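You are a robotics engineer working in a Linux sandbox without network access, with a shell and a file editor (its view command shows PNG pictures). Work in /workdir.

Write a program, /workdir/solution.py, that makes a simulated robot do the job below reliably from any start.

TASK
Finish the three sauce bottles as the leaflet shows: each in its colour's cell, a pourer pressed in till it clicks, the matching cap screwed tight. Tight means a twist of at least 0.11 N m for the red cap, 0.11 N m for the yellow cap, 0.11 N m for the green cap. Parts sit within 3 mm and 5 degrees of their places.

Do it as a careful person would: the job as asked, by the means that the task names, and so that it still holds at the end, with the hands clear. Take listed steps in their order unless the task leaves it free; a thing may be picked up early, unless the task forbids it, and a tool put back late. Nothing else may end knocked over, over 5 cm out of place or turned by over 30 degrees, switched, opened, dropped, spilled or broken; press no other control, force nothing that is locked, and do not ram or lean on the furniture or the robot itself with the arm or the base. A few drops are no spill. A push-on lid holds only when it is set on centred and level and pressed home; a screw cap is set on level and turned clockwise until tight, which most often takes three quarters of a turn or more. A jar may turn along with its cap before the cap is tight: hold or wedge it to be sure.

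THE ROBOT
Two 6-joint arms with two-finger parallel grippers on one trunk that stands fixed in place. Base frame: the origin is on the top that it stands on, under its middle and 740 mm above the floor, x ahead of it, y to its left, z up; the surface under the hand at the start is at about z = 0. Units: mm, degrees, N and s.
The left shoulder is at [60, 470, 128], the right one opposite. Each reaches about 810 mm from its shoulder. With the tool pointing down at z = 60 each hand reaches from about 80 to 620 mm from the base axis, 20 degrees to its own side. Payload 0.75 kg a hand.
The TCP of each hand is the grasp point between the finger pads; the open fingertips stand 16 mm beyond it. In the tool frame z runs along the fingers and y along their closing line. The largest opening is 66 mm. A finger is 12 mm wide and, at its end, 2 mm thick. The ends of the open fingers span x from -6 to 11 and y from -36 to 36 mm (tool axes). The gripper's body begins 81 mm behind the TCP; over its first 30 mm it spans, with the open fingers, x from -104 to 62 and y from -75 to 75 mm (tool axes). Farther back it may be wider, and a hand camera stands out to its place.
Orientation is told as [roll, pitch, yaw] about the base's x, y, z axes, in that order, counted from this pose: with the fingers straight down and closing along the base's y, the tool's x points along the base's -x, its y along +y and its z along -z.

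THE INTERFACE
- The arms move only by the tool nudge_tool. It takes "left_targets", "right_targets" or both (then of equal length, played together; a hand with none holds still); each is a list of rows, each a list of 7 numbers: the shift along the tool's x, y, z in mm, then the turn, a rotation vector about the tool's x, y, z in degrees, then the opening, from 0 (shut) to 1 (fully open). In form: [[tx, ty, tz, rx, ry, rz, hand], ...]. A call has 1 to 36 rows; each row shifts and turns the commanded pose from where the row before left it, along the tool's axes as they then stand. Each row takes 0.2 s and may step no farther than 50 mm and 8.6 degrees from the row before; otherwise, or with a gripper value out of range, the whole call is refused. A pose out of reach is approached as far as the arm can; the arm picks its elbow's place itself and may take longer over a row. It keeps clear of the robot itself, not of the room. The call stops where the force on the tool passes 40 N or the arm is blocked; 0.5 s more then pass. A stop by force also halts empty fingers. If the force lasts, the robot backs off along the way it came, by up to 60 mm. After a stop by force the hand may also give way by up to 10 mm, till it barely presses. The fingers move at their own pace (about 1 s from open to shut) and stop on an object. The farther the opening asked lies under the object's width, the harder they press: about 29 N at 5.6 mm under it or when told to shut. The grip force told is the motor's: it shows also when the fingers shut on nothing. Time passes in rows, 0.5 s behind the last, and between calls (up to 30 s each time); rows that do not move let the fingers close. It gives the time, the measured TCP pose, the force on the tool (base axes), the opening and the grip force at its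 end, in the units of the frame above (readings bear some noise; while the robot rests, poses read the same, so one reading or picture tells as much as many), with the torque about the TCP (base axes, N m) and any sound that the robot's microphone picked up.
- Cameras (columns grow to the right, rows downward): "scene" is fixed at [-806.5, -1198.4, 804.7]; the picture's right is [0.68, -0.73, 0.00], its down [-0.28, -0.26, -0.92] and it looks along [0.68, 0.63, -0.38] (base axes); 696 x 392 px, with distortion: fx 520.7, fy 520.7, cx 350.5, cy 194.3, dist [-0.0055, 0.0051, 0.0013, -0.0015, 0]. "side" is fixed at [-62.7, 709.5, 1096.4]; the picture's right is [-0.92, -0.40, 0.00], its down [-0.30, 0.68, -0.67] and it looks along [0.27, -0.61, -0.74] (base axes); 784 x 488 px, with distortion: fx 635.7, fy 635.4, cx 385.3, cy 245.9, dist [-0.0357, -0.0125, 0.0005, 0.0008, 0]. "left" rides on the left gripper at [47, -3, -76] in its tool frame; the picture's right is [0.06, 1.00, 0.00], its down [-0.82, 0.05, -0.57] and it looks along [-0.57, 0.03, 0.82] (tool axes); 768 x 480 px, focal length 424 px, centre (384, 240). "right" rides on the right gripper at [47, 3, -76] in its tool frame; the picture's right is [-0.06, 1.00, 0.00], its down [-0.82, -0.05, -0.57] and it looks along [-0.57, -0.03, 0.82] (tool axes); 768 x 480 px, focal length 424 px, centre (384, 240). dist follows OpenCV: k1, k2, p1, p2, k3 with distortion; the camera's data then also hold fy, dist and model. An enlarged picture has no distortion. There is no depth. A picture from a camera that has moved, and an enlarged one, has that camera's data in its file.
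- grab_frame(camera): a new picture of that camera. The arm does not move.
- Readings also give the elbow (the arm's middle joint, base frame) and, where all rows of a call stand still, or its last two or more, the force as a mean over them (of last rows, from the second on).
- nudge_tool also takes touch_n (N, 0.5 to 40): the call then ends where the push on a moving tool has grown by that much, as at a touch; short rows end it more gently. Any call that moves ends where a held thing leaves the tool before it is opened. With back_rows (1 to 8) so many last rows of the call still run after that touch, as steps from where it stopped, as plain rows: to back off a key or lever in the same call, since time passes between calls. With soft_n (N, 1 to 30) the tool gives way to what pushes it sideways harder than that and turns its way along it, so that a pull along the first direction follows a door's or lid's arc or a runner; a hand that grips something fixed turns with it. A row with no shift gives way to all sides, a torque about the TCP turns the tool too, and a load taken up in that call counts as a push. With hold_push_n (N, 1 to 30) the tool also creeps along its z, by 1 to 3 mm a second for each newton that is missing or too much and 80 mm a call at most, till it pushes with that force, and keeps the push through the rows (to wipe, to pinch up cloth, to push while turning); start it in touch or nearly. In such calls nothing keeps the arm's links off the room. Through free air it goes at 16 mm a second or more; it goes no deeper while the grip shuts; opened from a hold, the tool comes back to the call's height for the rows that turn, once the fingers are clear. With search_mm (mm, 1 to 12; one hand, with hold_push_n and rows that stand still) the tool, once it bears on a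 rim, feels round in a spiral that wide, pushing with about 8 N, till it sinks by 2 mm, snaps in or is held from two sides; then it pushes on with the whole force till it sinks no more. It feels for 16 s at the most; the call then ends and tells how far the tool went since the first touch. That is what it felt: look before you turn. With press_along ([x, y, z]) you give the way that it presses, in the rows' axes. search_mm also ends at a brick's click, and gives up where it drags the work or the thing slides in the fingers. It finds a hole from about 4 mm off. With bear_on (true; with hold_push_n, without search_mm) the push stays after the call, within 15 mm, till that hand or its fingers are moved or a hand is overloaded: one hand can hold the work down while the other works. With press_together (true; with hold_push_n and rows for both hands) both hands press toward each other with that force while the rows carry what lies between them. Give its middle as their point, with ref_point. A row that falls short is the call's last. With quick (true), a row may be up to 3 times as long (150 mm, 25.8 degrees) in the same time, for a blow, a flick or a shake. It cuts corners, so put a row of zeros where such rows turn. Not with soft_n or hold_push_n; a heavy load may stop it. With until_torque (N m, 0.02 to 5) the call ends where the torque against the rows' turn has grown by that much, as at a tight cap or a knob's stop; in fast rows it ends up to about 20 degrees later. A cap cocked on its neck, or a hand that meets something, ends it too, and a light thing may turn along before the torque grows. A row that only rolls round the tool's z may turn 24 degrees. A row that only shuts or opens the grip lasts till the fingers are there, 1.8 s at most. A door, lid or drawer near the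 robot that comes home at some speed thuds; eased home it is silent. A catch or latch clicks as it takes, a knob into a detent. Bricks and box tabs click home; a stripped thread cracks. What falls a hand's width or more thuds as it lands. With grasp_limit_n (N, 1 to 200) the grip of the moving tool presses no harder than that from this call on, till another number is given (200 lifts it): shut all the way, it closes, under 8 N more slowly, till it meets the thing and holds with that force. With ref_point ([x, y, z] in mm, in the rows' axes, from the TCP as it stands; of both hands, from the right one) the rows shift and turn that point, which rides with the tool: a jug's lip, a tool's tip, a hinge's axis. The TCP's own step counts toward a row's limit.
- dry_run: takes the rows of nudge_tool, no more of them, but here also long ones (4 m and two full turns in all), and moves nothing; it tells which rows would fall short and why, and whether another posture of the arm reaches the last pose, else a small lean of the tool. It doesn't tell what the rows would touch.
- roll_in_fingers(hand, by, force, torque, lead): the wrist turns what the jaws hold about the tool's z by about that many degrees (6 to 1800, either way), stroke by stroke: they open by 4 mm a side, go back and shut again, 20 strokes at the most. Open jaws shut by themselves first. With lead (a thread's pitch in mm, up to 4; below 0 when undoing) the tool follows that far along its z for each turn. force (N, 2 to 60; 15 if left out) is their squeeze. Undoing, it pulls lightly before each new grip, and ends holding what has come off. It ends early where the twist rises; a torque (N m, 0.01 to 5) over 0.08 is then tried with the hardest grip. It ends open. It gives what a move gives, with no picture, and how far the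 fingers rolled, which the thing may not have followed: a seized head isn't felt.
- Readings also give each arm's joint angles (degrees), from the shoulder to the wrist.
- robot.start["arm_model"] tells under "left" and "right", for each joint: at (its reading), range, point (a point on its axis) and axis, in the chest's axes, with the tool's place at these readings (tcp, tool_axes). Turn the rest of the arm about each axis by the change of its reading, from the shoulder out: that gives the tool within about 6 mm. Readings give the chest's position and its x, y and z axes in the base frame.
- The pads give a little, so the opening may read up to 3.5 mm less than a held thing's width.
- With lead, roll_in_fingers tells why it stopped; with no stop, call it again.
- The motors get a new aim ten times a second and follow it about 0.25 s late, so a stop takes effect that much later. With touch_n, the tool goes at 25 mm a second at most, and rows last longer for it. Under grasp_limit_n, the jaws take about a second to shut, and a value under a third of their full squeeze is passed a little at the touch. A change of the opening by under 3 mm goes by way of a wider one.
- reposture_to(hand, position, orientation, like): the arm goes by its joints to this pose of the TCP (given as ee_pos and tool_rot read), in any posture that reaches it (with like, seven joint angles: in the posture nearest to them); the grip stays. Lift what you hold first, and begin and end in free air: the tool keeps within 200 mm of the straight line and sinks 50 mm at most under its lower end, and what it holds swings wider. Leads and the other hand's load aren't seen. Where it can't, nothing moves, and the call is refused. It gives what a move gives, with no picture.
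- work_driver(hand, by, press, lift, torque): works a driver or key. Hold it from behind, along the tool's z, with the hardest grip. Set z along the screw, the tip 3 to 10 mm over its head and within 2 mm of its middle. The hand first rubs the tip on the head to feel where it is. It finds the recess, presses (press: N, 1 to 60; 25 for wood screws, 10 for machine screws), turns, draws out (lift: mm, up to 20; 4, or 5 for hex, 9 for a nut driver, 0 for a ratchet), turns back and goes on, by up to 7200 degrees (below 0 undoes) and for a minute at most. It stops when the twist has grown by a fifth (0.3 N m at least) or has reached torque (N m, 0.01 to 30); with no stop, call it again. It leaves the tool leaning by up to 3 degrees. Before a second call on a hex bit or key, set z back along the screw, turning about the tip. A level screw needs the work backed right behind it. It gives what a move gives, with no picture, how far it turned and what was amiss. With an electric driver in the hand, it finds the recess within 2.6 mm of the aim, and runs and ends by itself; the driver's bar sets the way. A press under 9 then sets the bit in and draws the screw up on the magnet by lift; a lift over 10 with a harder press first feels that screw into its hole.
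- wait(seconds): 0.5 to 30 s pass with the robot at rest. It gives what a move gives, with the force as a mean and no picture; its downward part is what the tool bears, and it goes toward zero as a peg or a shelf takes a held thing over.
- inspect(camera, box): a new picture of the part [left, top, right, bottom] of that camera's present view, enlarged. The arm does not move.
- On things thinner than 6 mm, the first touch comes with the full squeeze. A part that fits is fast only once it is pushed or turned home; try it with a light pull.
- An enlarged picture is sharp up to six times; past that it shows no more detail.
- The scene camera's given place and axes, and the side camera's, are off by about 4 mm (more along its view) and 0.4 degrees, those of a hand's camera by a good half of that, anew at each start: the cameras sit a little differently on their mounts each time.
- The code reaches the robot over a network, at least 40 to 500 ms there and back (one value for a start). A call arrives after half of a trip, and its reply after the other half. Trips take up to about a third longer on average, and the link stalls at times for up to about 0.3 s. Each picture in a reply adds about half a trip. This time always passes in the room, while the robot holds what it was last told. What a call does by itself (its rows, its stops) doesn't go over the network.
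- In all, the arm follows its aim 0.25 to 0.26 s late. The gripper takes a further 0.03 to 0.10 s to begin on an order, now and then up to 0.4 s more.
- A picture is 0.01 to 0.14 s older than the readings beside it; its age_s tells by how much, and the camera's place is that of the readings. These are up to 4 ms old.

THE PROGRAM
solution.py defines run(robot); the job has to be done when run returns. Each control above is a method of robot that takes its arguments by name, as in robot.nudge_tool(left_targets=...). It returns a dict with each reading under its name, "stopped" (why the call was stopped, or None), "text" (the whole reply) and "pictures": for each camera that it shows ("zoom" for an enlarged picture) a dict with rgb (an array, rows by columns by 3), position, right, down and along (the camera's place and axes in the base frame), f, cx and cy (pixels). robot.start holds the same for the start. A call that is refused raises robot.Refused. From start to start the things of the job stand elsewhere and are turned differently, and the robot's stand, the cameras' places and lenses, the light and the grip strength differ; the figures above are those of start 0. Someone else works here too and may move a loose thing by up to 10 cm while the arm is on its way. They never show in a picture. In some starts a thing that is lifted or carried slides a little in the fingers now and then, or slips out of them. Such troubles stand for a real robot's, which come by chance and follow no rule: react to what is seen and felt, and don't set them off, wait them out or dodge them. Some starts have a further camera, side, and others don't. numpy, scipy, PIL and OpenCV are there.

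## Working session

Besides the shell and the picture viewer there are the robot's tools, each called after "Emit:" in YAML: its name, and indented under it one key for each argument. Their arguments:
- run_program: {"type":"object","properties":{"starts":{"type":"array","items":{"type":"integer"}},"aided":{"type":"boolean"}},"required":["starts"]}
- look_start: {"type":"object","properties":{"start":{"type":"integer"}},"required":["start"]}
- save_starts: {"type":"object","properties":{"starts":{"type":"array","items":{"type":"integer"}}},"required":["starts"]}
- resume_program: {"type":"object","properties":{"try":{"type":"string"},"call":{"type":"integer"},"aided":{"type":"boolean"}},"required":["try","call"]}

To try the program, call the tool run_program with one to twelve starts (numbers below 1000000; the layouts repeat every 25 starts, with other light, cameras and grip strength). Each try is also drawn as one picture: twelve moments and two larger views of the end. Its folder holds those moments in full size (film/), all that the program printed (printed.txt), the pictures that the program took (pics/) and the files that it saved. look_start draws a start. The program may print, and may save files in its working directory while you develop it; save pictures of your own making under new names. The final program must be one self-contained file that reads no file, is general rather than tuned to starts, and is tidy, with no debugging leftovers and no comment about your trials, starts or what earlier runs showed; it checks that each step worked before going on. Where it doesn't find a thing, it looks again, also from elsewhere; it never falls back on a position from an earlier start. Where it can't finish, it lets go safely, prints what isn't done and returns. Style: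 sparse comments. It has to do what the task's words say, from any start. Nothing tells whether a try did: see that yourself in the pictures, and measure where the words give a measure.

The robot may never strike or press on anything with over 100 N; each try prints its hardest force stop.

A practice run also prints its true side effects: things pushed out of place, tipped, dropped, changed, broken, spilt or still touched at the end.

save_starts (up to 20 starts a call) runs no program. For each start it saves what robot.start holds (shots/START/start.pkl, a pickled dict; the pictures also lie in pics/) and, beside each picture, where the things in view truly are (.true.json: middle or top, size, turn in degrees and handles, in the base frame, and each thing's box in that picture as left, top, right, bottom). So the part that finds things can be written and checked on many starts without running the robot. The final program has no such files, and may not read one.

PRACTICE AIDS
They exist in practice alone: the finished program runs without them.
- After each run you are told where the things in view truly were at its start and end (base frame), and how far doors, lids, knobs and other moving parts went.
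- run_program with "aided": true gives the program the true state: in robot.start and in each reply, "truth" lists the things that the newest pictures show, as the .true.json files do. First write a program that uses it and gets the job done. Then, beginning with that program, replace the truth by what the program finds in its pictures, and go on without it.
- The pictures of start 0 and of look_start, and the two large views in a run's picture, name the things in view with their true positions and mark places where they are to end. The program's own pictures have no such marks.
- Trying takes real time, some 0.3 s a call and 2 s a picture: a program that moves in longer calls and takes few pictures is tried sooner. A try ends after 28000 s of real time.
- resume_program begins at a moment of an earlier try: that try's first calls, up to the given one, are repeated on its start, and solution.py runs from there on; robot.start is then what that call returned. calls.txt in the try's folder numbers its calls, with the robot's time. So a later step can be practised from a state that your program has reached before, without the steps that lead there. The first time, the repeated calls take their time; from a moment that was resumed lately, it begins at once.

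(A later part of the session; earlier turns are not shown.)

```bash
cd /workdir && cat src/e_parts.py src/g_find.py
```

```text
# ---------------------------------------------------------------- the parts

def lathe(*profile):
    return np.concatenate([ring(r, z) for r, z in profile])


def rounded_box(half, corner, *levels):
    rim = ring(1, 0, 16) @ rz(11.25).T
    return np.concatenate([rim * corner + np.sign(rim) * (half - corner) + UP * z for z in levels])


class Shape:
    """A kind of part, z up from its foot.

    pieces: convex, with their colours (None: the part's own); solids, balls: its bulk at rest and in the hand;
    width, opening: of the fingers on it and before; grips: how far they pass its axis, and how low they reach;
    slant: how far from its axis the hand may come when fitting it; rests: tilts at which it can be let go;
    level: the height of its foot when fitted; entry: how far above that it is still free;
    sure: the share of its edges that must show for it to count as seen.
    """

    def __init__(self, name, height, radius, pieces, solids, balls, width, opening, grips, slant, rests, level,
                 entry, sure):
        self.name, self.height, self.radius, self.pieces, self.solids = name, height, radius, pieces, solids
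        self.width, self.opening, self.grips, self.slant = width, opening, grips, slant
        self.rests, self.level, self.entry, self.sure = rests, level, entry, sure
        self.middle, self.points = UP * height / 2, np.concatenate([points for points, _ in pieces])
        self.balls = np.array([(0, 0, z, r) for z, r in balls], float)

    def solids_at(self, T):
        return [(T @ pose(UP * z), half) for z, half in self.solids]


BOTTLE = Shape('bottle', 112., 21., [(rounded_box(20.8, 3, 1, 80), None), (lathe((10.7, 97), (10.7, 112)), PALE)],
               solids=[(44, (21, 21, 44)), (100, (11.5, 12))], balls=[(20, 29), (45, 29), (70, 29), (103, 14)],
               width=42, opening=60, grips=[(14, 53)], slant=25, rests=(0, 90), level=12.3, entry=42, sure=.36)
POURER = Shape('pourer', 24., 10.2, [(lathe((6, 0), (7.3, 1.5), (7.3, 9)), PALE), (lathe((10.2, 9), (10.2, 11)), PALE),
                                     (lathe((6.5, 11), (6.5, 21.5), (4, 24)), PALE)],
               solids=[(12, (7, 12)), (10, (10.2, 1))], balls=[(11, 12)],
               width=13, opening=27, grips=[(6, 12.2), (3.5, 12.2)],
               slant=25, rests=(0, 6, 12, 69), level=115.3, entry=16, sure=.45)
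CAP = Shape('cap', 35., 15.5, [(lathe((15.3, 0), (15.3, 33), (14, 35)), None)],
            solids=[(17.5, (15.5, 17.5))], balls=[(13, 18), (22, 18)],
            width=31, opening=47, grips=[(12, 7), (8, 13)],
            slant=5, rests=(0, 7, 14, 90), level=108.8, entry=33, sure=.45)
ORDER = [BOTTLE, POURER, CAP]


class Part:
    """A loose part has its pose in the base frame, one in the caddy its seat in the caddy's."""

    def __init__(self, room, shape, cell):
        self.room, self.shape, self.cell, self.colour = room, shape, cell, PALE if shape is POURER else cell
        self.loose, self.seat, self.lost_at, self.misses = None, None, None, []
        self.done, self.clicked, self.rounds, self.fastenings = False, False, 0, 0

    def lose(self, near):
        self.loose, self.seat, self.lost_at, self.done = None, None, near, False

    @property
    def T(self):
        return self.loose if self.seat is None else self.room.caddy @ self.seat

    @property
    def centre(self):
        return apply(self.T, self.shape.middle)

    @property
    def beneath(self):
        """The finished parts under it, from the bottle up."""
        return [part for shape in ORDER[:ORDER.index(self.shape)] for part in self.room.parts
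                if part.shape is shape and part.cell == self.cell and part.done]

    @property
    def home(self):
        """Where it belongs, in the caddy's frame."""
        x, y = CELL_X[self.cell], 0
        for part in self.beneath:
            x, y, _ = apply(part.seat, UP * part.shape.height)
        return pose([x, y, self.shape.level])

    @property
    def upright(self):
        return angle(self.T[:3, 2], UP) < 4.5

    @property
    def at_home(self):
        return self.seat is not None and self.upright and norm(gap(self.home, self.seat)[:3]) < 2.8

    def __str__(self):
        return f'{self.shape.name} of the {COLOURS[self.cell]} cell'


LABEL_AT, LABEL_OUT = rectangle_edges((0, 56.7, 21.2), (16.2, 12.4), (8, 5))
FACES = [rz(90 * k) @ np.array([[0, 0, 1.], [1, 0, 0], [0, 1, 0]]) for k in range(4)]


def label_edges(view, T):
    """Like outline, for the white fields on those faces of a bottle that are turned to the camera."""
    for face in FACES:
        F = T @ pose(R=face)
        P = apply(F, LABEL_AT)
        if unit(view.T[:3, 3] - P.mean(0)) @ F[:3, 2] > .2:
            out = LABEL_OUT @ F[:3, :3].T
            yield P, *view.normals(P, out @ skew(F[:3, 2]), out), np.full(len(P), PALE)


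def outline(view, shape, colour, T):
    """Points of a part's silhouette: their places, pixels, normals and colours."""
    hulls, found = [], []
    for points, own in shape.pieces:
        P = apply(T, points)
        if ((P - view.T[:3, 3]) @ view.T[:3, 2]).min() < 15:
            return None
        xy = view.project(P)
        k = cv2.convexHull(xy.astype(np.float32), returnPoints=False)[:, 0]
        k = np.append(k, k[0])
        sides = xy[k[1:]] - xy[k[:-1]]
        lengths = np.hypot(*sides.T) + 1e-9
        normals = sides[:, ::-1] * [1, -1] / lengths[:, None]
        marks = np.append(0, np.cumsum(lengths))
        n = int(min(max(marks[-1] / 5, 14), 70))
        at = (np.arange(n) + .5) * marks[-1] / n
        i = np.searchsorted(marks, at) - 1
        P = P[k[i]] + ((at - marks[i]) / lengths[i])[:, None] * (P[k[i + 1]] - P[k[i]])
        hulls.append((normals, (normals * xy[k[:-1]]).sum(1)))
        found.append((P, view.project(P), normals[i], np.full(n, colour if own is None else own)))
    for j, (P, xy, normals, colours) in enumerate(found):
        free = np.ones(len(P), bool)
        for i, (n, c) in enumerate(hulls):
            if i != j:
                free &= ((xy + 2 * normals) @ n.T - c).max(1) > 0
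        found[j] = P[free], xy[free], normals[free], colours[free]
    if shape is BOTTLE:
        found += label_edges(view, T)
    return [np.concatenate(column) for column in zip(*found)]


def fit_part(views, part, T, spread, reaches, plain=0., play=.7, swell=.3):
    """Refines a part's pose on its edges.

    spread tells how far the pose may be off (mm and degrees, along the last three columns' axes if it is a matrix);
    all views but the last may be off by play, and all edges by swell (pixels).
    The share tells how many of the edges were found in their places.
    """
    middle, n = pose(part.shape.middle), len(views)
    start = T = T @ middle
    weak = np.diag(np.r_[np.zeros(6), 1 / swell ** 2, np.full(2 * n - 2, 1 / play ** 2), 400, 400])
    weak[:6, :6] = np.diag(1 / np.square(spread)) if np.ndim(spread) == 1 else np.linalg.inv(spread @ spread.T)
    extra = np.zeros(2 * n + 1)
    for reach in reaches:
        rows, shown = [], np.zeros(n)
        for k, view in enumerate(views):
            edge = outline(view, part.shape, part.colour, T @ inv(middle))
            if edge is None:
                continue
            P, xy, normals, colours = edge
            scale = view.f / norm(T[:3, 3] - view.T[:3, 3])
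            pixels = int(min(max(reach * scale, 2), 30))
            A = np.zeros((len(P), 2 * n + 10))
            A[:, :6], A[:, 6], A[:, 7 + 2 * k:9 + 2 * k] = view.slopes(P, normals, T[:3, 3]), 1, normals * scale
            xy = xy + normals * (A[:, 6:-3] @ extra)[:, None]
            ok, A[:, -3] = view.borders(xy, normals, colours, pixels, plain)
            A[:, -2:] = max(.25 * pixels, .6), k
            clear = (sample(view.labels, xy + normals * [[[4]], [[-4]]], True) != HIDDEN).all(0)
            clear &= ~view.behind(part.room.caddy, P)
            shown[k] = clear.sum()
            rows.append(A[ok & clear])
        if sum(map(len, rows)) < 10:
            return None
        A = np.concatenate(rows)
        A, (y, width, owner), x = A[:, :-3], A[:, -3:].T, np.zeros(2 * n + 7)
        drift = np.r_[gap(start, T), extra]
        for _ in range(5):
            w = 1 / (1 + ((y - A @ x) / width) ** 2) / (1 + width)
            H = A.T @ (A * w[:, None]) + weak
            x = np.linalg.solve(H, A.T @ (w * y) - weak @ drift)
        T, extra = moved(T, x), extra + x[6:]
    counts = np.bincount(owner.astype(int), np.exp(-((y - A @ x) / 1.2) ** 2), n)
    return dict(T=T @ inv(middle), share=counts.sum() / (shown.sum() + 10), last=counts[-1] / (shown[-1] + 5))


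# On top of a part (a bottle's rim, the hole in a pourer): radii of bright circles, of dark ones, and the least contrast.
CIRCLES = {BOTTLE: ((8.8, 9.5, 10.2), (7.7, 11.4), .08), POURER: ((2.1, 2.9), (.5, 1), .3)}


def find_top(views, shape, T, heights=(0,)):
    """Shifts an upright part's pose till the circles on its top show best; the share tells how far round they do."""
    *circles, least = CIRCLES[shape]
    images, best = [np.log(view.rgb.min(2) + np.float32(25)) for view in views], np.zeros(3)
    for spots in (grid(*[np.arange(-4, 4.1, .5)] * 2, heights), grid(*[np.arange(-.6, .61, .15)] * 2, [0])):
        spots = spots + best
        bright, dark = [np.mean([[sample(image, view.project(apply(T, spots[:, None] + ring(r, shape.height, 24))))
                                  for view, image in zip(views, images)] for r in radii], 0) for radii in circles]
        k = np.tanh((bright - dark) / .8).mean((0, 2)).argmax()
        best = spots[k]
    return dict(T=T @ pose(best), share=float(np.median((bright[:, k] - dark[:, k] > least).mean(1))))


# ---------------------------------------------------------------- finding things

STEP = 4.
TABLE_LOW, TABLE_HIGH = np.array([60., -620.]), np.array([680., 620.])


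def block(low, high, heights):
    axes = [np.arange(a, b, STEP) for a, b in zip(low, high)]
    return np.stack(np.meshgrid(*axes, heights, indexing='ij'), -1).astype(np.float32)


def map_at(image, points):
    """Reads a map of the table."""
    cell = np.clip(((points[..., :2] - TABLE_LOW) / STEP).round().astype(int), 0, np.subtract(image.shape, 1))
    return image[cell[..., 0], cell[..., 1]]


def class_shares(views, caddy, points):
    """For each class and point of a block, the share of the pictures that show that class there."""
    counts = np.zeros((8, *points.shape[:3]), np.uint8)
    for view in views:
        ground = points[:, :, 0]
        shown = (np.linalg.norm(ground - view.T[:3, 3], axis=2) < 640) & (view.labels_at(ground) != HIDDEN)
        if shown.any():
            columns = points[shown].reshape(-1, points.shape[2], 3)
            labels = np.full(points.shape[:3], HIDDEN, np.uint8)
            labels[shown] = np.concatenate([np.where(view.behind(caddy, P), HIDDEN, view.labels_at(P))
                                            for P in np.array_split(columns, len(columns) // 4000 + 1)])
            for c in (WOOD, RED, YELLOW, GREEN, PALE, BLUE):
                counts[c] += labels == c
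    return counts / np.maximum(counts.sum(0), 2.5, dtype=np.float32)


def find_slab(image, edge, out, allowed):
    """The place on a map of the table where an outline is most plainly brighter inside than outside."""
    best = -9, None
    for yaw in np.arange(-35, 35, 1.):
        kernel = np.zeros((121, 121), np.float32)
        for d in (-6, -3, 3, 6):
            cells = ((edge + d * out) @ rz(yaw).T / STEP).round().astype(int) + 60
            np.add.at(kernel, (cells[:, 0], cells[:, 1]), -np.sign(d) / (2 * len(edge)))
        scores = cv2.filter2D(image.astype(np.float32), -1, kernel, borderType=cv2.BORDER_REPLICATE) * allowed
        if scores.max() > best[0]:
            at = TABLE_LOW + STEP * np.array(np.unravel_index(scores.argmax(), scores.shape))
            best = scores.max(), pose([*at, 0], rz(yaw))
    return best


def map_table(room, views):
    """Finds the leaflet and the two boards."""
    points = block(TABLE_LOW, TABLE_HIGH, [3.])
    shares, points = class_shares(views, room.caddy, points)[..., 0], points[:, :, 0]
    edge, out = rectangle_edges((30, 0, 0), (30, 210), (4, 40))
    front = out[:, 0] < .5
    score, T = find_slab(shares[PALE], edge[front], out[front], points[..., 0] > 400)
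    room.leaflet = T if score > .45 else None
    levels = []
    for view in views:
        xy = view.project(points + UP * 5)
        wood, level = sample(view.labels, xy, True) == WOOD, np.log(sample(view.rgb, xy)[..., 1] + 10.)
        if wood.sum() > 500:
            levels.append(np.ma.array(level - np.median(level[wood]), mask=~wood))
    level = np.ma.median(np.ma.array(levels), axis=0).filled(0)
    room.boards = []
    for half, side in (((120, 50), 1), ((110, 75), -1)):
        score, T = find_slab(np.clip(level / .25, -.3, 1), *rectangle_edges((0, 0, 0), half, (30, 15)),
                             side * points[..., 1] > 0)
        if score > .4:
            room.boards.append((T, (*half, 10)))
        if score > .4 and side < 0:
            rings = min((apply(T, grid([-77, 0, 77], [y], [0])) for y in (-37, 37)),
                        key=lambda at: map_at(level, at[:, None] + ring(9, 0, 8)).mean())
            room.boards += [(pose(at), (14, 20)) for at in rings]


def map_cloths(room, views):
    """Finds what else covers the table."""
    points = block(TABLE_LOW, TABLE_HIGH, [3.])
    shares, points = class_shares(views, room.caddy, points)[..., 0], points[:, :, 0]
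    covered = (shares[WOOD] < .3) & (shares.sum(0) > .3) & (room.distance(points + UP * 15) > 12)
    room.cloth = ndimage.distance_transform_edt(~ndimage.binary_opening(covered, np.ones((7, 7)))) * STEP
    room.seen = shares.sum(0) > .7


def resting_ways(shape):
    """Ways in which a cap or a pourer may stand or lie."""
    if shape is CAP:
        return [np.eye(3)] + [rz(yaw) @ ry(90) for yaw in range(0, 180, 30)]
    return [np.eye(3), rx(180)] + [rz(yaw) @ ry(90) for yaw in range(0, 360, 45)]


# Spots on a bottle's faces: four on the white field, six on the colour.
SKIN = np.array([[rz(90 * k) @ (21, y, z) for z in (52, 66, 74, 30, 12) for y in (-10, 10)] for k in range(4)])


def skin_scores(views, part, poses):
    """How well a bottle's labels and colour show for each of many poses."""
    P = np.einsum('nij,fkj->nfki', poses[:, :3, :3], SKIN) + poses[:, None, None, :3, 3]
    out = np.einsum('nij,fj->nfi', poses[:, :3, :3], SKIN.mean(1) * [1, 1, 0] / 21)
    hits, seen = np.zeros((2, *P.shape[:3]))
    for view in views:
        sight = view.T[:3, 3] - P[:, :, 0]
        facing = (sight * out).sum(2) > .25 * np.linalg.norm(sight, axis=2)
        labels = view.labels_at(P.reshape(len(P), -1, 3)).reshape(P.shape[:3])
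        shown = facing[..., None] & (labels != HIDDEN) & ~view.behind(part.room.caddy, P)
        seen += shown
        hits += shown & (labels == [PALE] * 4 + [part.colour] * 6)
    return np.prod([hits[..., k].sum((1, 2)) / (seen[..., k].sum((1, 2)) + 2)
                    for k in (slice(0, 4), slice(4, 6), slice(6, 10))], axis=0)


def right_colour(views, part, T):
    """Whether no other sauce's colour shows more on a part than its own."""
    points = lathe(*[(.6 * part.shape.radius, share * part.shape.height) for share in (.15, .35, .7)])
    counts = np.bincount(np.concatenate([view.labels_at(apply(T, points)) for view in views]), minlength=8)
    return counts[part.colour] >= counts[list(COLOURS)].max()


def best_fit(views, part, guesses, reaches):
    """Fits from several starts; upright is given the benefit of the doubt."""
    fits = [fit_part(views, part, T, (6, 6, 6, 15, 15, 15), reaches) for T in guesses]
    fits = [fit for fit in fits if fit and right_colour(views, part, fit['T'])]
    return max(fits, key=lambda fit: fit['share'] + .04 * (fit['T'][2, 2] > .97), default=None)


class Search:
    """Looks for parts in a block of space."""

    def __init__(self, room, views, low, high):
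        self.room, self.views = room, views
        self.points = block(low, high, np.arange(2, 124, STEP))
        self.shares = class_shares(views, room.caddy, self.points)

    def read(self, colour, points):
        cell = ((points - self.points[0, 0, 0]) / STEP).round().astype(int)
        within = ((cell >= 0) & (cell < self.points.shape[:3])).all(-1)
        return (self.shares[colour][tuple(np.moveaxis(cell * within[..., None], -1, 0))] * within).mean(-1)

    def views_of(self, point):
        views = [view for view in self.views if view.labels_at(point[None])[0] != HIDDEN
                 and not view.behind(self.room.caddy, point)]
        return sorted(views, key=lambda view: -norm(view.T[:3, 3] - point))[-6:]

    def seeds(self, part):
        """Places where the part's colour stands out from what is about it."""
        own, n = self.shares[part.colour], 3 if part.shape is POURER else 5
        peak = ndimage.uniform_filter(own, n) - .7 * ndimage.uniform_filter(own, 2 * n + 5, mode='constant')
        peak[:, :, 23 if part.shape is BOTTLE else 17:] = 0
        tops = (peak == ndimage.maximum_filter(peak, (2 * n + 1, 2 * n + 1, 61))) & (peak > .15)
        spots = self.points[tops].astype(float)
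        worth = peak[tops] + .7 * self.read(WOOD, spots[:, None] * [1, 1, 0] + ring(2 * part.shape.radius + 8, 6, 12))
        spots = spots[np.argsort(-worth)]
        return [spot for spot in spots[self.room.distance(spots + UP * 12, [part]) > 1] if len(self.views_of(spot)) > 1]

    def bottle_guesses(self, part, seed):
        """The likeliest ways for a bottle to stand or lie at a seed."""
        core, neck = lathe((13, 10), (13, 34), (13, 78))[::6], lathe((5, 104))[::8]
        around = lathe((12, -9), (33, 10), (33, 45), (33, 76))[::6]
        spots = grid(np.arange(-20, 21, 5), np.arange(-20, 21, 5), (0, 10)) + seed * [1, 1, 0]

        def placings(R, count):
            feet = spots - R[:, 2] * [22, 22, 0] - UP * (BOTTLE.pieces[0][0] @ R[2]).min()
            inside, top, outside = [feet[:, None] + points @ R.T for points in (core, neck, around)]
            score = self.read(part.colour, inside) + .5 * self.read(PALE, top) - .7 * self.read(part.colour, outside)
            return [pose(foot, R) for foot in feet[np.argsort(-score)[:count]]]

        lying = [ry(tilt) for tilt in (25, 47, 69, 90, 100)] + [ry(90) @ rz(45)]
        lying = np.array([T for yaw in range(0, 360, 12) for R in lying for T in placings(rz(yaw) @ R, 6)])
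        likeliest = lying[np.argsort(-skin_scores(self.views_of(seed), part, lying))[:3]]
        return [placings(rz(yaw), 1)[0] for yaw in (0, 30, 60)] + list(likeliest)

    def candidates(self, part):
        """Places worth a closer look, each with the poses to start from."""
        for seed in self.seeds(part)[:10]:
            if part.shape is BOTTLE:
                yield seed, self.bottle_guesses(part, seed)
            else:
                yield seed, [pose(seed - R @ part.shape.middle, R) for R in resting_ways(part.shape)]
        for x in CELL_X.values() if part.shape is BOTTLE else ():
            T = self.room.caddy @ pose([x, 0, BOTTLE.level])
            yield apply(T, BOTTLE.middle), [T]

    def find(self, part):
        """The pose of a part among the things that are not yet known, or None."""
        best = dict(share=part.shape.sure)
        for seed, guesses in self.candidates(part):
            views = self.views_of(seed)
            fit = best_fit(views, part, guesses, (8, 5, 3, 2, 1))
            if fit and fit['share'] > best['share']:
                best = fit if self.room.distance(apply(fit['T'], part.shape.middle), [part]) > 3 else best
            if best['share'] > 1.33 * part.shape.sure:
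                break
        return best.get('T')
```

```bash
cd /workdir && cat src/d_move.py; cat dev/wrap.py; cat exp/t10.py exp/dl.py exp/t9.py
```

```text
class Arm(Kinematics):
    """Moves one arm. Each joint sticks within a band about its command; load tells where in it, -1 to 1."""

    def __init__(self, side, rig, start):
        super().__init__(side, start)
        self.rig, self.bias, self.grip, self.load = rig, np.zeros(3), 1., np.zeros(6)
        self.held, self.hold, self.width = None, None, 0
        self.read(start)
        self.command = self.told.copy()
        camera = camera_pose(start['pictures'][side])
        self.mount = pose([46.95, 2.7 * self.sign, -75.6], self.told[:3, :3].T @ camera[:3, :3])

    def read(self, reply):
        R = Rotation.from_euler('xyz', reply[self.side + '_tool_rot'], degrees=True).as_matrix() @ DOWN
        self.told = pose(reply[self.side + '_ee_pos'] - self.bias, R)
        self.q = self.solve(self.told)[0]
        self.opening = reply[self.side + '_finger_gap']
        self.force = np.array(reply.get(self.side + '_mean force', reply[self.side + '_force']), float)
        self.twist = -float(R[:, 2] @ reply[self.side + '_ft_torque'])

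    @property
    def tool(self):
        return self.corrected(self.told, self.joint_axes(self.q)) @ self.fingers

    @property
    def aim(self):
        return self.q + wrap(self.solve(self.command)[0] - self.q)

    @property
    def tip(self):
        """In the tool's frame, the foot of what it holds, or else the fingers' ends."""
        return self.hold[:3, 3] if self.held else UP * TIP

    def reach(self, T, most=10., margin=2.):
        """Like joints_for, but the tool leans about its tip towards the shoulder where that brings T within reach."""
        axis = unit(cross(UP, self.shoulder - T[:3, 3]))
        leans = (about(apply(T, self.tip), turn(axis * lean)) @ T for lean in np.arange(0, most, .3))
        return self.joints_for(next((T for T in leans if self.rough_joints(T)[1] >= SPARE), T), margin, SPARE)

    def slack(self, q):
        """Half the width of each joint's band."""
        reach = norm((self.joint_axes(q)[2][:3, 3] - self.shoulder)[:2])
        return np.array([.13, .5 + reach / 750, .4, .1, .2, .07])

    def look(self):
        view = View(self.rig.robot.grab_frame(camera=self.side)['pictures'][self.side], self)
        step = .3 * (self.told[:3, 3] - (view.told @ inv(self.mount))[:3, 3])
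        self.bias = self.bias + step
        self.told, self.command = shifted(self.told, -step), shifted(self.command, -step)
        self.q = self.solve(self.told)[0]
        return view

    def send(self, aims, grip=None, rest=0, **options):
        """Leads the command through poses, one row each unless the step is too long."""
        self.grip = self.grip if grip is None else float(np.clip(grip / FULL_OPEN, 0, 1))
        path = [self.command]
        for aim in aims:
            first, d = path[-1], gap(path[-1], aim)
            n = int(max(norm(d[:3]) // 48, norm(d[3:]) // 8.4)) + 1
            path += [moved(first, d * (k + 1) / n) for k in range(n)]
        path += path[-1:] * rest
        while True:
            steps = [inv(a) @ b for a, b in zip(path[:36], path[1:37])]
            rows = [[*D[:3, 3].tolist(), *turn_of(D[:3, :3]).tolist(), self.grip] for D in steps]
            reply = self.rig.call('nudge_tool', **{self.side + '_targets': rows}, **options)
            path = path[len(rows):]
            short = reply['stopped'] or 'out of reach' in reply['text']
            self.command = self.told.copy() if short else path[0]
            if short:
                self.load[:] = 0
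            if self.held and not self.grip and self.opening < self.held.shape.width - 5:
                self.held.lose(self.tool[:3, 3])
                self.held = None
                raise Trouble('it slipped out of the fingers')
            if short or len(path) == 1:
                return reply

    def relax(self):
        """Takes the command back to where the arm is, so that it stops pressing."""
        self.send([self.told], rest=1)
        self.load[:] = 0

    def roll(self, by, step, lead=0., **options):
        """Turns the wrist, advancing by lead for each full turn."""
        turns = np.linspace(0, by, int(abs(by) / step) + 2)[1:]
        return self.send([self.command @ pose(UP * lead * a / 360, rz(a)) for a in turns], **options)

    def play(self, aims, **options):
        """Leads the command through joint angles."""
        slack, last = self.slack(aims[-1]), self.aim
        for aim in aims:
            self.load, last = np.clip(self.load + (aim - last) / slack, -1, 1), aim
        return self.send([self.joint_axes(aim)[2] for aim in aims], **options)

    def follow(self, qs, **options):
        """Goes through joint angles, a row each, taking up the slack where a joint turns back."""
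        middle = self.aim - self.q - self.load * self.slack(self.q)
        load, last, aims = self.load, self.q, []
        for q in qs:
            slack = self.slack(q)
            load, last = np.clip(load + 3 * (q - last) / slack, -1, 1), q
            aims.append(q + middle + load * slack)
        return self.play(aims, **options)

    def swing_to(self, qs, step=40., **options):
        """Goes through free air, straight in joint space to each of qs."""
        lag = self.load * self.slack(self.q)
        if abs(self.aim - self.q - lag).max() > 1.6:
            self.command = self.joint_axes(self.q + lag)[2]
        path = [self.q]
        for q in qs:
            first = path[-1]
            tips = [self.joint_axes(first + (q - first) * t)[2] for t in np.linspace(0, 1, 7)]
            n = int(sum(max(norm(d[:3]) / step, norm(d[3:]) / 7.5) for d in map(gap, tips, tips[1:]))) + 1
            path += [first + (q - first) * (k + 1) / n for k in range(n)]
        return self.follow(path[1:], **options)

    def line(self, T, step=10., **options):
        """Goes straight to T, or as far as the arm reaches."""
        first = self.tool
        d = gap(first, T)
        n = int(max(norm(d[:3]) / step, norm(d[3:]) / 6)) + 1
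        qs = [self.reach(moved(first, d * (k + 1) / n), margin=1) for k in range(n)]
        qs = np.array([q for q in qs if q is not None] or [self.q])
        qs[:, 1] = np.clip(qs[:, 1], *sorted([self.q[1], qs[-1, 1]]))
        return self.follow(qs, **options)

    def settle(self, T, across, along=1.5, way=-UP):
        """Repeats a short run-up to T, with every joint turning one way, till the tip is about that near its place."""
        goal = self.reach(T, margin=1)
        if goal is None:
            raise Trouble('out of reach')
        T = self.tool_at(goal)
        for k, ease in enumerate([1, 1, 1, 1.2, 1.4, 1.6, 1.8, 2.1, 2.5, 3]):
            miss = (apply(T, self.tip) - apply(self.tool, self.tip)) / ease
            if norm(cross(miss, way)) < across and abs(miss @ way) < along and norm(gap(self.tool, T)[3:]) < 1.2 * ease:
                return
            joints, slack = self.joint_axes(goal), self.slack(goal)
            rate = np.linalg.solve(self.jacobian(joints, joints[2][:3, 3]), np.r_[way, 0, 0, 0])
            sense = np.where(rate < -.01, -1., 1.)
            sense[1] = 1
            end = self.aim + (goal - self.q) * (1 if k < 2 else .7) + (sense - self.load) * slack
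            back = sense * np.maximum(2.4 * slack + .3, np.minimum(6 * abs(rate), 2))
            self.play([end - back * share for share in (1, 1, .6, .3, .12, .03, 0)])
        raise Trouble('the hand does not come to rest where it should')




# ================= development wrapper (not part of the final program)
import pickle as _pk, time as _tm, traceback as _tb, os as _os
np.set_printoptions(linewidth=250, suppress=True, precision=1)
_DROPS=0; _UNDO=0
class _D: fits=[]; n=0; drops=0; undo=0; txt=None; clock=0; truth={}; t0=_tm.process_time(); quiet=0; replies=[]; job=None
def _p(*a):
    if _D.txt is None: _D.txt=open('out.txt','w')
    print('%4d %5.0f'%(_D.n,_D.clock),*a,file=_D.txt,flush=True)
class _Robot:
    def __init__(s,r): s.r=r; s.rng=np.random.default_rng(int(abs(sum(r.start['left_ee_pos'])*100))); s.start=r.start; s.Refused=r.Refused; s.note(r.start); _D.replies.append(('start',{},s.strip(r.start)))
    def strip(s,r):
        r=dict(r); r['pictures']={k:{a:b for a,b in p.items() if a!='rgb'} for k,p in r.get('pictures',{}).items()}; return r
    def note(s,r):
        for t in r.get('truth') or []:
            n=t['name']
            if any(w in n for w in('bottle','cap','caddy','pourer','leaflet')):
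                c=np.array(t['centre']); L=_D.truth.setdefault(n,[])
                if 'pourer' in n:
                    if not any(norm(c-o)<2.5 for o in L[-12:]): L.append(c); _p('      truth',n,t['centre'],t['tilt'])
                elif not L or norm(c-L[-1])>2.5: L.append(c); _p('      truth',n,t['centre'],t['yaw'],t['tilt'])
    def __getattr__(s,name):
        f=getattr(s.r,name)
        def g(**kw):
            if _DROPS and name=='nudge_tool':
                key='left_targets' if 'left_targets' in kw else 'right_targets'; arm=_D.job.arms[key[0]=='r']
                if arm.held and arm.held.seat is None and _D.drops<_DROPS and s.rng.random()<.045:
                    _D.drops+=1; rows=kw[key]; k=int(s.rng.integers(len(rows))); _p('INJECT DROP',_fmt(arm.held),k,len(rows))
                    f(**{key:rows[:k]+[[0,0,0,0,0,0,min((arm.opening+5)/66,1)]]*2}); kw[key]=rows[k:]
            r=f(**kw); _D.n+=1; _D.clock=r.get('clock',_D.clock); s.note(r); _D.replies.append((name,kw,s.strip(r)))
            if name=='nudge_tool':
                side='left' if 'left_targets' in kw else 'right'
                extra=[l for l in r['text'].split('\n') if not l.startswith(('left','right','clock','chest','stops so'))]
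                _p('    .',side[0],len(kw[side+'_targets']),np.array(r[side+'_ee_pos']),'g',r[side+'_finger_gap'],'F',np.array(r[side+'_force']),'tz',r[side+'_ft_torque'][2],'q6',r[side+'_joint angles'][6],*(['>>',r['stopped'],' / '.join(extra)[:300]] if r['stopped'] or extra else []))
            return r
        return g
def _fmt(a):
    if isinstance(a,Arm): return a.side
    if isinstance(a,Part): return COLOURS[a.cell][0]+a.shape.name+('' if a.T is None else '%s t%d'%(a.centre.round(),angle(a.T[:3,2],UP)))
    if isinstance(a,Hold): return 'hold(slant %d w %d %s)'%(a.slant,a.width,a.T[:3,3])
    if isinstance(a,np.ndarray) and a.shape==(4,4): return 'T%s z%s'%(a[:3,3],(a[:3,2]*100).round())
    if isinstance(a,(list,tuple)): return '['+' '.join(map(_fmt,a))+']'
    if isinstance(a,View): return 'v%d'%a.n
    if isinstance(a,float): return '%.2f'%a
    if callable(a) or isinstance(a,Plan): return ''
    return str(a)
def _trace(cls,name,enter=True,quiet=False):
    if not hasattr(cls,name): return
    f=getattr(cls,name)
    def g(self,*a,**k):
        if enter: _p('>',name,*map(_fmt,a))
        _D.quiet+=quiet; t=_tm.process_time()
        try: r=f(self,*a,**k)
        except Trouble as e: _p('! ',name,'TROUBLE',e); raise
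        finally: _D.quiet-=quiet
        t=_tm.process_time()-t
        if r is not None: _p('<',name,_fmt(r),'cpu %.0f'%t if t>3 else '')
        return r
    setattr(cls,name,g)
def _draw(views,part,T,tag):
    ims=[]
    for v in views[-4:]:
        im=v.rgb[...,::-1].copy(); e=outline(v,part.shape,part.colour,T)
        if e:
            for p in e[1]: cv2.circle(im,(int(p[0]*16),int(p[1]*16)),16,(255,255,0),-1,16,4)
        cv2.putText(im,'%d'%v.n,(5,25),0,.8,(255,255,255),2); ims.append(im)
    cv2.imwrite('z%04d_%s.jpg'%(_D.n,tag),np.hstack(ims))
_fit0,_best0,_look0,_watch0,_caddy0,_hol0,_settle0=fit_part,best_fit,Arm.look,Rig.watch_hold,Rig.watch_caddy,hollowness,Arm.settle
def fit_part(views,part,T,*a,**k):
    f=_fit0(views,part,T,*a,**k)
    if f: _D.fits.append(f['share'])
    if not _D.quiet:
        held=views[-1].arm.held is part
        if f:
            d=gap(T,f['T']); d=np.kron(np.eye(2),views[-1].tool[:3,:3].T)@d if held else d
            _p('   fit','held' if held else '',part.shape.name,len(views),'share %.2f last %.2f'%(f['share'],f['last']),d)
            if not held: _draw(views,part,f['T'],part.shape.name)
        else: _p('   fit',part,'NONE')
    return f
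def best_fit(views,part,guesses,reaches):
    _D.quiet+=1; f=_best0(views,part,guesses,reaches); _D.quiet-=1
    if not _D.quiet:
        _p('   best',part.shape.name,f and ('%.2f'%f['share'],gap(guesses[0],f['T']),_fmt(f['T'])))
        if f: _draw(views,part,f['T'],'best')
    return f
_top0=find_top
def find_top(views,shape,T,*a):
    f=_top0(views,shape,T,*a); _p('   top',shape.name,'share %.2f'%f['share'],(inv(T)@f['T'])[:3,3]); ims=[]
    for v in views:
        im=v.rgb[...,::-1].copy()
        for p in v.project(apply(f['T'],ring(10.7 if shape is BOTTLE else 2.5,shape.height,20))): cv2.circle(im,(int(p[0]*16),int(p[1]*16)),14,(255,255,0),-1,16,4)
        ims.append(im)
    cv2.imwrite('z%04d_top.jpg'%_D.n,np.hstack(ims)); return f
def _look(self):
    v=_look0(self); v.n=_D.n; return v
def _watch(self,arm,view):
    h=arm.hold; _D.quiet+=1; _D.fits=[]; _watch0(self,arm,view); _D.quiet-=1; _p('   hold',_fmt(arm.hold),'share %.2f'%max(_D.fits+[0]),gap(h,arm.hold)); 
    keep=view.labels; _draw([view],arm.held,view.tool@arm.hold,'held')
def _caddy(self,view):
    c=self.calibration; before=c.places and c.caddy; T=view.T; n=len(c.places); m=len(c.sightings); _caddy0(self,view)
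    if view.over_caddy is not None or len(c.sightings)>m:
        _p('   caddy',view.arm.side,'NEW PLACE' if len(c.places)>n else '','added' if len(c.sightings)>m else 'local',gap(before@pose(UP*46),T@inv(view.over_caddy)@pose(UP*46)) if n and view.over_caddy is not None else '')
def hollowness(view,T):
    h=_hol0(view,T)
    if h is not None: _p('   hollow',view.n,'%.2f'%h,_fmt(T))
    return h
def _settle(self,T,*a,**k):
    n=_D.n; r=_settle0(self,T,*a,**k); _p('   settle',_D.n-n,gap(T,self.tool)); return r
Arm.look,Rig.watch_hold,Rig.watch_caddy,Arm.settle=_look,_watch,_caddy,_settle
_seat0=Rig.find_seat
def _seat(self,arm,part):
    r=_seat0(self,arm,part)
    if r and part.shape is CAP and _D.undo<2*_UNDO: _D.undo+=1; part.seat=shifted(part.seat,UP*3); _p('INJECT HIGH')
    return r
Rig.find_seat=_seat
for _n in 'survey calibrate find_again examine take let_go set_down line_up enter press screw tighten fasten find_seat unscrew put_down_here advance finish free_hands lift stroke'.split(): _trace(Job,_n)
for _n in 'sight_place lower next_part'.split(): _trace(Job,_n,False)
for _n in 'choose'.split(): _trace(Plan,_n,False)
_trace(Search,'find',True,True)
_run0=run
def run(robot):
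    init=Job.__init__
    def keep(self,r): _D.job=self; init(self,r)
    Job.__init__=keep
    try: _run0(_Robot(robot))
    except Exception: _p('CRASH',_tb.format_exc()); print(_tb.format_exc()[-600:])
    j=_D.job; _p('END',sum(p.done for p in j.room.parts),'cpu %.0f'%(_tm.process_time()-_D.t0)); print(_D.n,'calls')
    _pk.dump(_D.replies,open('replies.pkl','wb'))
from dl import *
import itertools
np.set_printoptions(precision=1,suppress=True)
ims=[]
for run,part,views,h0,h1,cad in items('held','bottle',sys.argv[1]):
    if M.COLOURS[part.cell][0] not in sys.argv[2]: continue
    view=views[0]; tool=view.tool; res=[]
    down=M.unit(-tool[2,:3]*[1,0,1]); axes=np.kron(np.eye(2),tool[:3,:3]@M.swing(M.UP,down))
    for slide,pitch in itertools.product((0,3,6,10),(0,-4,4,-8,8)):
        slid=int(bool(slide or pitch))
        fit=M.fit_part([view],part,tool@M.pose(down*slide,M.ry(pitch))@h0,axes*(.25,.4,.5+slid/2,.4,.5+slid/2,.6),(3,2,1.5,1,1)[1-slid:],.5,swell=1.5)
        if fit: res.append((fit['share']-.04*slid-.005*abs(pitch),slide,pitch,fit))
    res.sort(key=lambda r:-r[0]); fit=res[0][3]
    print(run,view.n,[(round(r[0],2),r[1],r[2]) for r in res[:3]],M.gap(h0,M.inv(tool)@fit['T']))
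    im=view.rgb[...,::-1].copy()
    for p in M.outline(view,part.shape,part.colour,fit['T'])[1]: cv2.circle(im,(int(p[0]*16),int(p[1]*16)),22,(255,0,255),-1,16,4)
    cv2.putText(im,'%d %.2f'%(view.n,fit['share']),(200,460),0,.8,(255,255,255),2); ims.append(im[:,184:584])
ims=ims[:12]; ims+=[ims[0]*0]*(-len(ims)%4)
cv2.imwrite('/workdir/v/a.png',np.vstack([np.hstack(ims[i:i+4]) for i in range(0,len(ims),4)]))
from ld import *
import glob,pickle,types,cv2
def unpack(d):
    v=M.View.__new__(M.View); v.n=d['n']; v.T=d['T']; v.f=d['f']; v.centre=d['centre']; v.opening=d['opening']; v.rgb=cv2.imdecode(d['png'],1); v.over_caddy=d['over_caddy']
    v.arm=types.SimpleNamespace(side=d['side'],mount=d['mount'],fingers=d['fingers'],held=None); v.sort_pixels(); return v
SH={s.name:s for s in M.ORDER}
def items(kind,shape,pat='*'):
    for f in sorted(glob.glob('/tmp/ds_0%s.pkl'%pat)):
        if '017_start20' in f: continue
        for k,s,c,vs,a,b,cad in pickle.load(open(f,'rb')):
            if k==kind and s==shape:
                room=M.Room(); room.caddy=cad; part=[p for p in room.parts if p.shape.name==s and p.cell==c][0]
                yield f[8:-4],part,[unpack(v) for v in vs],a,b,cad
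from dl import *
np.set_printoptions(precision=1,suppress=True)
for run,part,views,home,seat,cad in items('seat','bottle'):
    f=M.find_top(views,M.BOTTLE,cad@home,np.arange(-2,12,.5))
    neg=[M.find_top(views,M.BOTTLE,cad@M.pose([0,dy,0])@home,np.arange(-2,12,.5))['share'] for dy in(-14,14)]
    print(run,M.COLOURS[part.cell][0],'%.2f'%f['share'],(M.inv(cad@home)@f['T'])[:3,3],'old',None if seat is None else M.apply(seat,M.UP*112)-M.apply(home,M.UP*112),'neg',np.round(neg,2).tolist(),M.right_colour(views,part,f['T']))
```

```bash
cd /workdir && cat runs/*/out.txt 2>/dev/null | grep -o "heard:[^/]*" | sort | uniq -c | sort -rn | head; grep -l "heard: pop" runs/*/out.txt; ls runs | tail -8; cat src/h_plan.py
```

```text
    109 heard: snap
      1 heard: thud
      1 heard: snap 
      1 heard: pop
runs/017_start6/out.txt
016_start19
016_start23
017_start10
017_start17
017_start2
017_start20
017_start4
017_start6
# ---------------------------------------------------------------- planning

PAD = np.array([(np.interp(z, [-20, 0, 16], edge), 0, z) for z in TIP - np.arange(45.)
                for edge in ([-15, -7, -1.5], [17, 12, 9])])
DIAGONAL, STEP_COST, LYING_COST = 57., 100., 140.
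Hold = collections.namedtuple('Hold', 'T slant width opening cost')


def holds(shape):
    """The ways in which a part can sit in the fingers."""
    for slant in np.arange(-112.5, 113, 7.5):
        R = ry(slant) @ DOWN
        for rank, (depth, low) in enumerate(shape.grips):
            pinch = np.array([0 if shape is CAP and not slant else 3.5, 0, TIP - depth])
            pad, low = (PAD - pinch) @ R, low + 2 * (shape is POURER and abs(slant) > shape.slant)
            T = pose(pinch - R[:, 2] * (low - pad[abs(pad[:, 0]) < shape.radius - 1, 2].min()), R)
            yield Hold(T, abs(slant), shape.width, shape.opening, 6 * rank)
            if shape is BOTTLE:
                yield Hold(T @ pose(R=rz(45)), abs(slant), DIAGONAL, FULL_OPEN, 40)


def snug_holds(shape):
    """Holds by the fingers' ends that serve to get a part out of a tight place."""
    if shape is BOTTLE:
        ways = [(rz(roll), 42 + abs(roll) / 2, -2, at, abs(roll) + abs(at - 50) / 2)
                for roll in (0, -18, 18) for at in (12, 30, 50, 66, 76)]
    else:
        ways = [(rx(skewed), np.ptp(shape.points @ rx(skewed)[1]), 2.5, shape.middle[2], 30 * (skewed % 90 > 0))
                for skewed in (0, -20, 20, -45, 45, -70, 70, 90)]
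    for slant, (R, width, depth, at, cost) in itertools.product(range(-180, 180, 15), ways):
        R = ry(slant) @ DOWN @ R
        yield Hold(pose([3.5, 0, TIP - depth] - R[:, 2] * at, R), 90, width, width + 7, cost)


def drawn_back(tool, shape, hold):
    """The tool's pose, so far back that its fingers are clear of the part."""
    return tool @ pose(-UP * min(TIP - apply(hold, shape.points)[:, 2].min() + 12, 75))


def aligned(tool, hold, T, shape):
    """The tool's pose, turned as little as may be, that brings the part it holds to T."""
    R = (tool @ hold)[:3, :3]
    R = swing(R[:, 2], T[:3, 2]) @ R
    if shape is BOTTLE:
        R = turn(-T[:3, 2] * wrap(heading(T[:3, :3].T @ R[:, 0]), 90)) @ R
    return pose(T[:3, 3], R) @ inv(hold)


def cheapest(costs, judge, limit=np.inf, patience=40):
    """The least sum of a first cost and what judge(index, room left) adds to it, and its index."""
    best, order = None, np.flatnonzero(costs < limit)
    for k in order[np.argsort(costs.flat[order])]:
        k = np.unravel_index(k, costs.shape)
        if costs[k] > limit - 1 or not patience:
            break
        total = costs[k] + judge(k, limit - costs[k])
        patience -= total < np.inf
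        if total < limit:
            limit, best = total, k
    return (np.inf, None) if best is None else (limit, best)


def first_costs(arm, tools, opening, spare=SPARE):
    """What the postures for many tool poses cost; those out of reach or in the table are barred."""
    tilt = np.degrees(np.arccos(np.clip(-tools[..., 2, 2], -1, 1)))
    ends = (tools[..., 2, 3] + tools[..., 2, :3] @ [3.7, 0, TIP] - 5.3 * abs(tools[..., 2, 0])
            - (opening / 2 + 2) * abs(tools[..., 2, 1]))
    palm = (tools[..., 2, 3:] + tools[..., 2, :3] @ PALM[:, :3].T - PALM[:, 3]).min(-1)
    q, left = arm.rough_joints(tools)
    leeway = arm.leeway(np.where(np.arange(6) == 2, np.maximum(q, 30), q))
    cost = (tilt ** 2 / 100 + np.maximum(48 - q[..., 2], 0) + .04 * abs(q[..., 3]) + .02 * abs(q[..., 5])
            + np.maximum(15 - leeway, 0))
    return np.where((tilt < 62) & (ends > .5) & (palm > 2.5) & (left > spare) & (leeway > -3), cost, np.inf)


def spins(step):
    return np.array([pose(R=rz(a)) for a in range(0, 360, step)])


class Plan:
    """Chooses how to take a part and where to bring it: to its place, or to a spot from which it can get there."""

    def __init__(self, arms, part):
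        self.room, self.arms, self.part, self.place = part.room, arms, part, part.room.caddy @ part.home
        self.shape, self.holds = part.shape, list(holds(part.shape))
        self.spins = spins(90 if self.shape is BOTTLE else 15)
        self.direct = np.array([[self.to_place(arm, hold)[0] for hold in self.holds] for arm in arms])
        self.prospects = {}

    def strain(self, arm, poses, opening, skip=()):
        """What speaks against passing through poses."""
        qs = [arm.reach(T) for T in poses]
        if any(q is None for q in qs):
            return np.inf
        free = self.room.clearance(arm, qs, opening, (self.part, *skip)).min()
        return max(16 - free, 0) ** 2 / 6 if free > 2.5 else np.inf

    def to_place(self, arm, hold):
        """The cost of fitting the part from this hold, and the tool's pose when it is home."""
        if hold.slant > self.shape.slant or hold.width != self.shape.width:
            return np.inf, None
        tools = self.place @ self.spins @ inv(hold.T)
        if self.shape is CAP:
            q, spare = arm.rough_joints(tools)
            costs = first_costs(arm, tools, hold.opening, -10) + 8 * np.maximum(22 - spare, 0) + .06 * (q[:, 5] + 180)
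        else:
            costs = first_costs(arm, pose(UP * self.shape.entry) @ tools, hold.opening) + hold.slant / 2
        ups = [0, self.shape.entry + 15]
        cost, k = cheapest(costs, lambda k, _: self.strain(
            arm, [shifted(tools[k], UP * up) for up in ups] + [drawn_back(tools[k], self.shape, hold.T)],
            hold.opening, self.part.beneath))
        return cost, None if k is None else tools[k]

    def first_grasps(self, T, holds):
        """The tool's poses for all holds round a part at T, and their first costs for each arm."""
        if self.shape is not BOTTLE:
            T = pose(T[:3, 3], rz(heading(T[:3, 2])) @ ry(angle(T[:3, 2], UP)))
        tools = T @ self.spins[:, None] @ np.array([inv(hold.T) for hold in holds])
        openings, own = np.array([(hold.opening, hold.cost) for hold in holds]).T
        costs = np.array([first_costs(arm, tools, openings) for arm in self.arms])
        for arm, tool in self.part.misses:
            costs[self.arms.index(arm)] += 50 * (abs(tools - tool) < [.3, .3, .3, 20]).all((-2, -1))
        return tools, costs + own + 60 * tools[..., 2, 1] ** 2

    def grasps(self, T, holds, onward, judge=lambda *_: 0, limit=np.inf):
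        """The best grasp of the part at T, given what each arm and hold will cost further on."""
        tools, costs = self.first_grasps(T, holds)

        def judge_grasp(k, room):
            arm, hold, tool = self.arms[k[0]], holds[k[2]], tools[k[1:]]
            poses = [tool, drawn_back(tool, self.shape, hold.T), shifted(tool, UP * 25)]
            cost = self.strain(arm, poses, hold.opening, () if self.part.seat is None else self.part.beneath)
            return cost + judge(k[0], k[2], room - cost) if cost < room else np.inf

        cost, k = cheapest(costs + onward[:, None], judge_grasp, limit)
        return (cost, None, None, None) if k is None else (cost, self.arms[k[0]], holds[k[2]], tools[k[1:]])

    def prospect(self, T):
        """Roughly what it would cost to fit the part from T."""
        slants = np.array([hold.slant for hold in self.holds])
        steps = 1 + np.isinf(self.direct).all(1)[:, None] + (slants > 53) + (slants > 83)
        onward = np.minimum(self.direct, STEP_COST * steps + np.minimum(slants, 53) ** 2 / 100)
        return self.grasps(T, self.holds, onward)[0]

    def spots(self):
        """Bare places on the table, what each costs for its want of room, and the prospect of standing there."""
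        points = grid(np.arange(110, 471, 10), np.arange(-480, 481, 10), [0])
        free = np.minimum(self.free(points), 85) * map_at(self.room.seen, points)
        chosen = []
        for k in np.argsort(.02 * abs(points[:, 1]) - free):
            near = np.linalg.norm(points[chosen] - points[k], axis=1) < 25 + .2 * abs(points[k, 1])
            if free[k] > self.shape.radius + 16 and not near.any():
                chosen.append(k)
        prospects = [self.prospect(pose(points[k])) for k in chosen]
        return points[chosen], (85 - free[chosen]) ** 2 / 150, np.array(prospects)

    def free(self, points):
        return np.minimum(self.room.distance(points * [1, 1, 0], [self.part]), map_at(self.room.cloth, points))

    def set_downs(self, arm, hold):
        """The part's poses for all spots and ways to set it down from a hold, and their first costs."""
        spots, costs, prospects = self.spots
        R = DOWN @ hold.T[:3, :3]
        axis = unit(cross(UP, R[:, 2])) if abs(R[2, 2]) < .99 else np.array([0, 1, 0])
        tilts = np.array(sorted({sign * rest for rest in self.shape.rests for sign in (-1, 1)}))
        ways = [turn(axis * tilt) @ swing(R[:, 2], UP) @ R for tilt in tilts]
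        ways = [pose(-R @ self.shape.middle * [1, 1, 0] - UP * (self.shape.points @ R[2]).min(), R) for R in ways]
        poses = np.reshape([pose(spot) for spot in spots], (-1, 1, 1, 4, 4)) @ spins(30)[:, None] @ ways
        costs = costs + .01 * np.linalg.norm(spots - self.part.centre, axis=1)
        costs = costs[:, None] + np.where(abs(tilts) > 45, LYING_COST, tilts ** 2 / 12 + prospects[:, None])
        return poses, costs[:, None] + first_costs(arm, poses @ inv(hold.T), hold.opening)

    def to_table(self, arm, hold, limit=np.inf):
        """The cost of setting the part down from this hold and going on from there, and the tool's pose for it."""
        poses, costs = self.set_downs(arm, hold)

        def judge(k, room):
            T, tool, balls = poses[k], poses[k] @ inv(hold.T), self.shape.balls
            lying, key = T[2, 2] < .7, (k[0], round(heading(T[:3, 2]) / 30) % 12, hold.width)
            if lying and key not in self.prospects:
                tight = (self.free(apply(T, balls[:, :3])) - balls[:, 3]).min() < 12
                self.prospects[key] = np.inf if tight else max(self.prospect(T) - LYING_COST, 0)
            cost = self.prospects[key] if lying else 0
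            if cost < room:
                cost += self.strain(arm, [tool, drawn_back(tool, self.shape, hold.T), shifted(tool, UP * 30)], hold.opening)
            return cost

        cost, k = cheapest(costs, judge, limit, 25)
        return cost, None if k is None else poses[k] @ inv(hold.T)

    def detour(self, holds, shunned, limit):
        """The best grasp for setting the part down elsewhere."""
        usable = np.isfinite(self.first_grasps(self.part.T, holds)[1]).any(1)
        least = np.array([[self.set_downs(arm, hold)[1].min(initial=np.inf) if usable[i, j] else np.inf
                           for j, hold in enumerate(holds)] for i, arm in enumerate(self.arms)])
        known = {}

        def judge(i, j, room):
            if (i, j) not in known:
                known[i, j] = self.to_table(self.arms[i], holds[j], least[i, j] + room + 20)[0] - least[i, j]
            return known[i, j]

        return self.grasps(self.part.T, holds, STEP_COST + least + shunned, judge, limit)

    def choose(self, favourite=None):
        """The best arm, hold and tool pose to take the part with; None for each if there is no way."""
        shunned = np.array([[25 * (favourite not in (None, arm))] for arm in self.arms])
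        best = self.grasps(self.part.T, self.holds, self.direct + shunned)
        if best[0] > STEP_COST:
            best = min(best, self.detour(self.holds, shunned, best[0]), key=lambda grasp: grasp[0])
        if best[0] == np.inf:
            best = self.detour(list(snug_holds(self.shape)), shunned, np.inf)
        return best[1:]


def standing(T):
    """The upright pose on the table that a leaning part drops into."""
    return pose(T[:3, 3] * [1, 1, 0], swing(T[:3, 2], UP) @ T[:3, :3])
```

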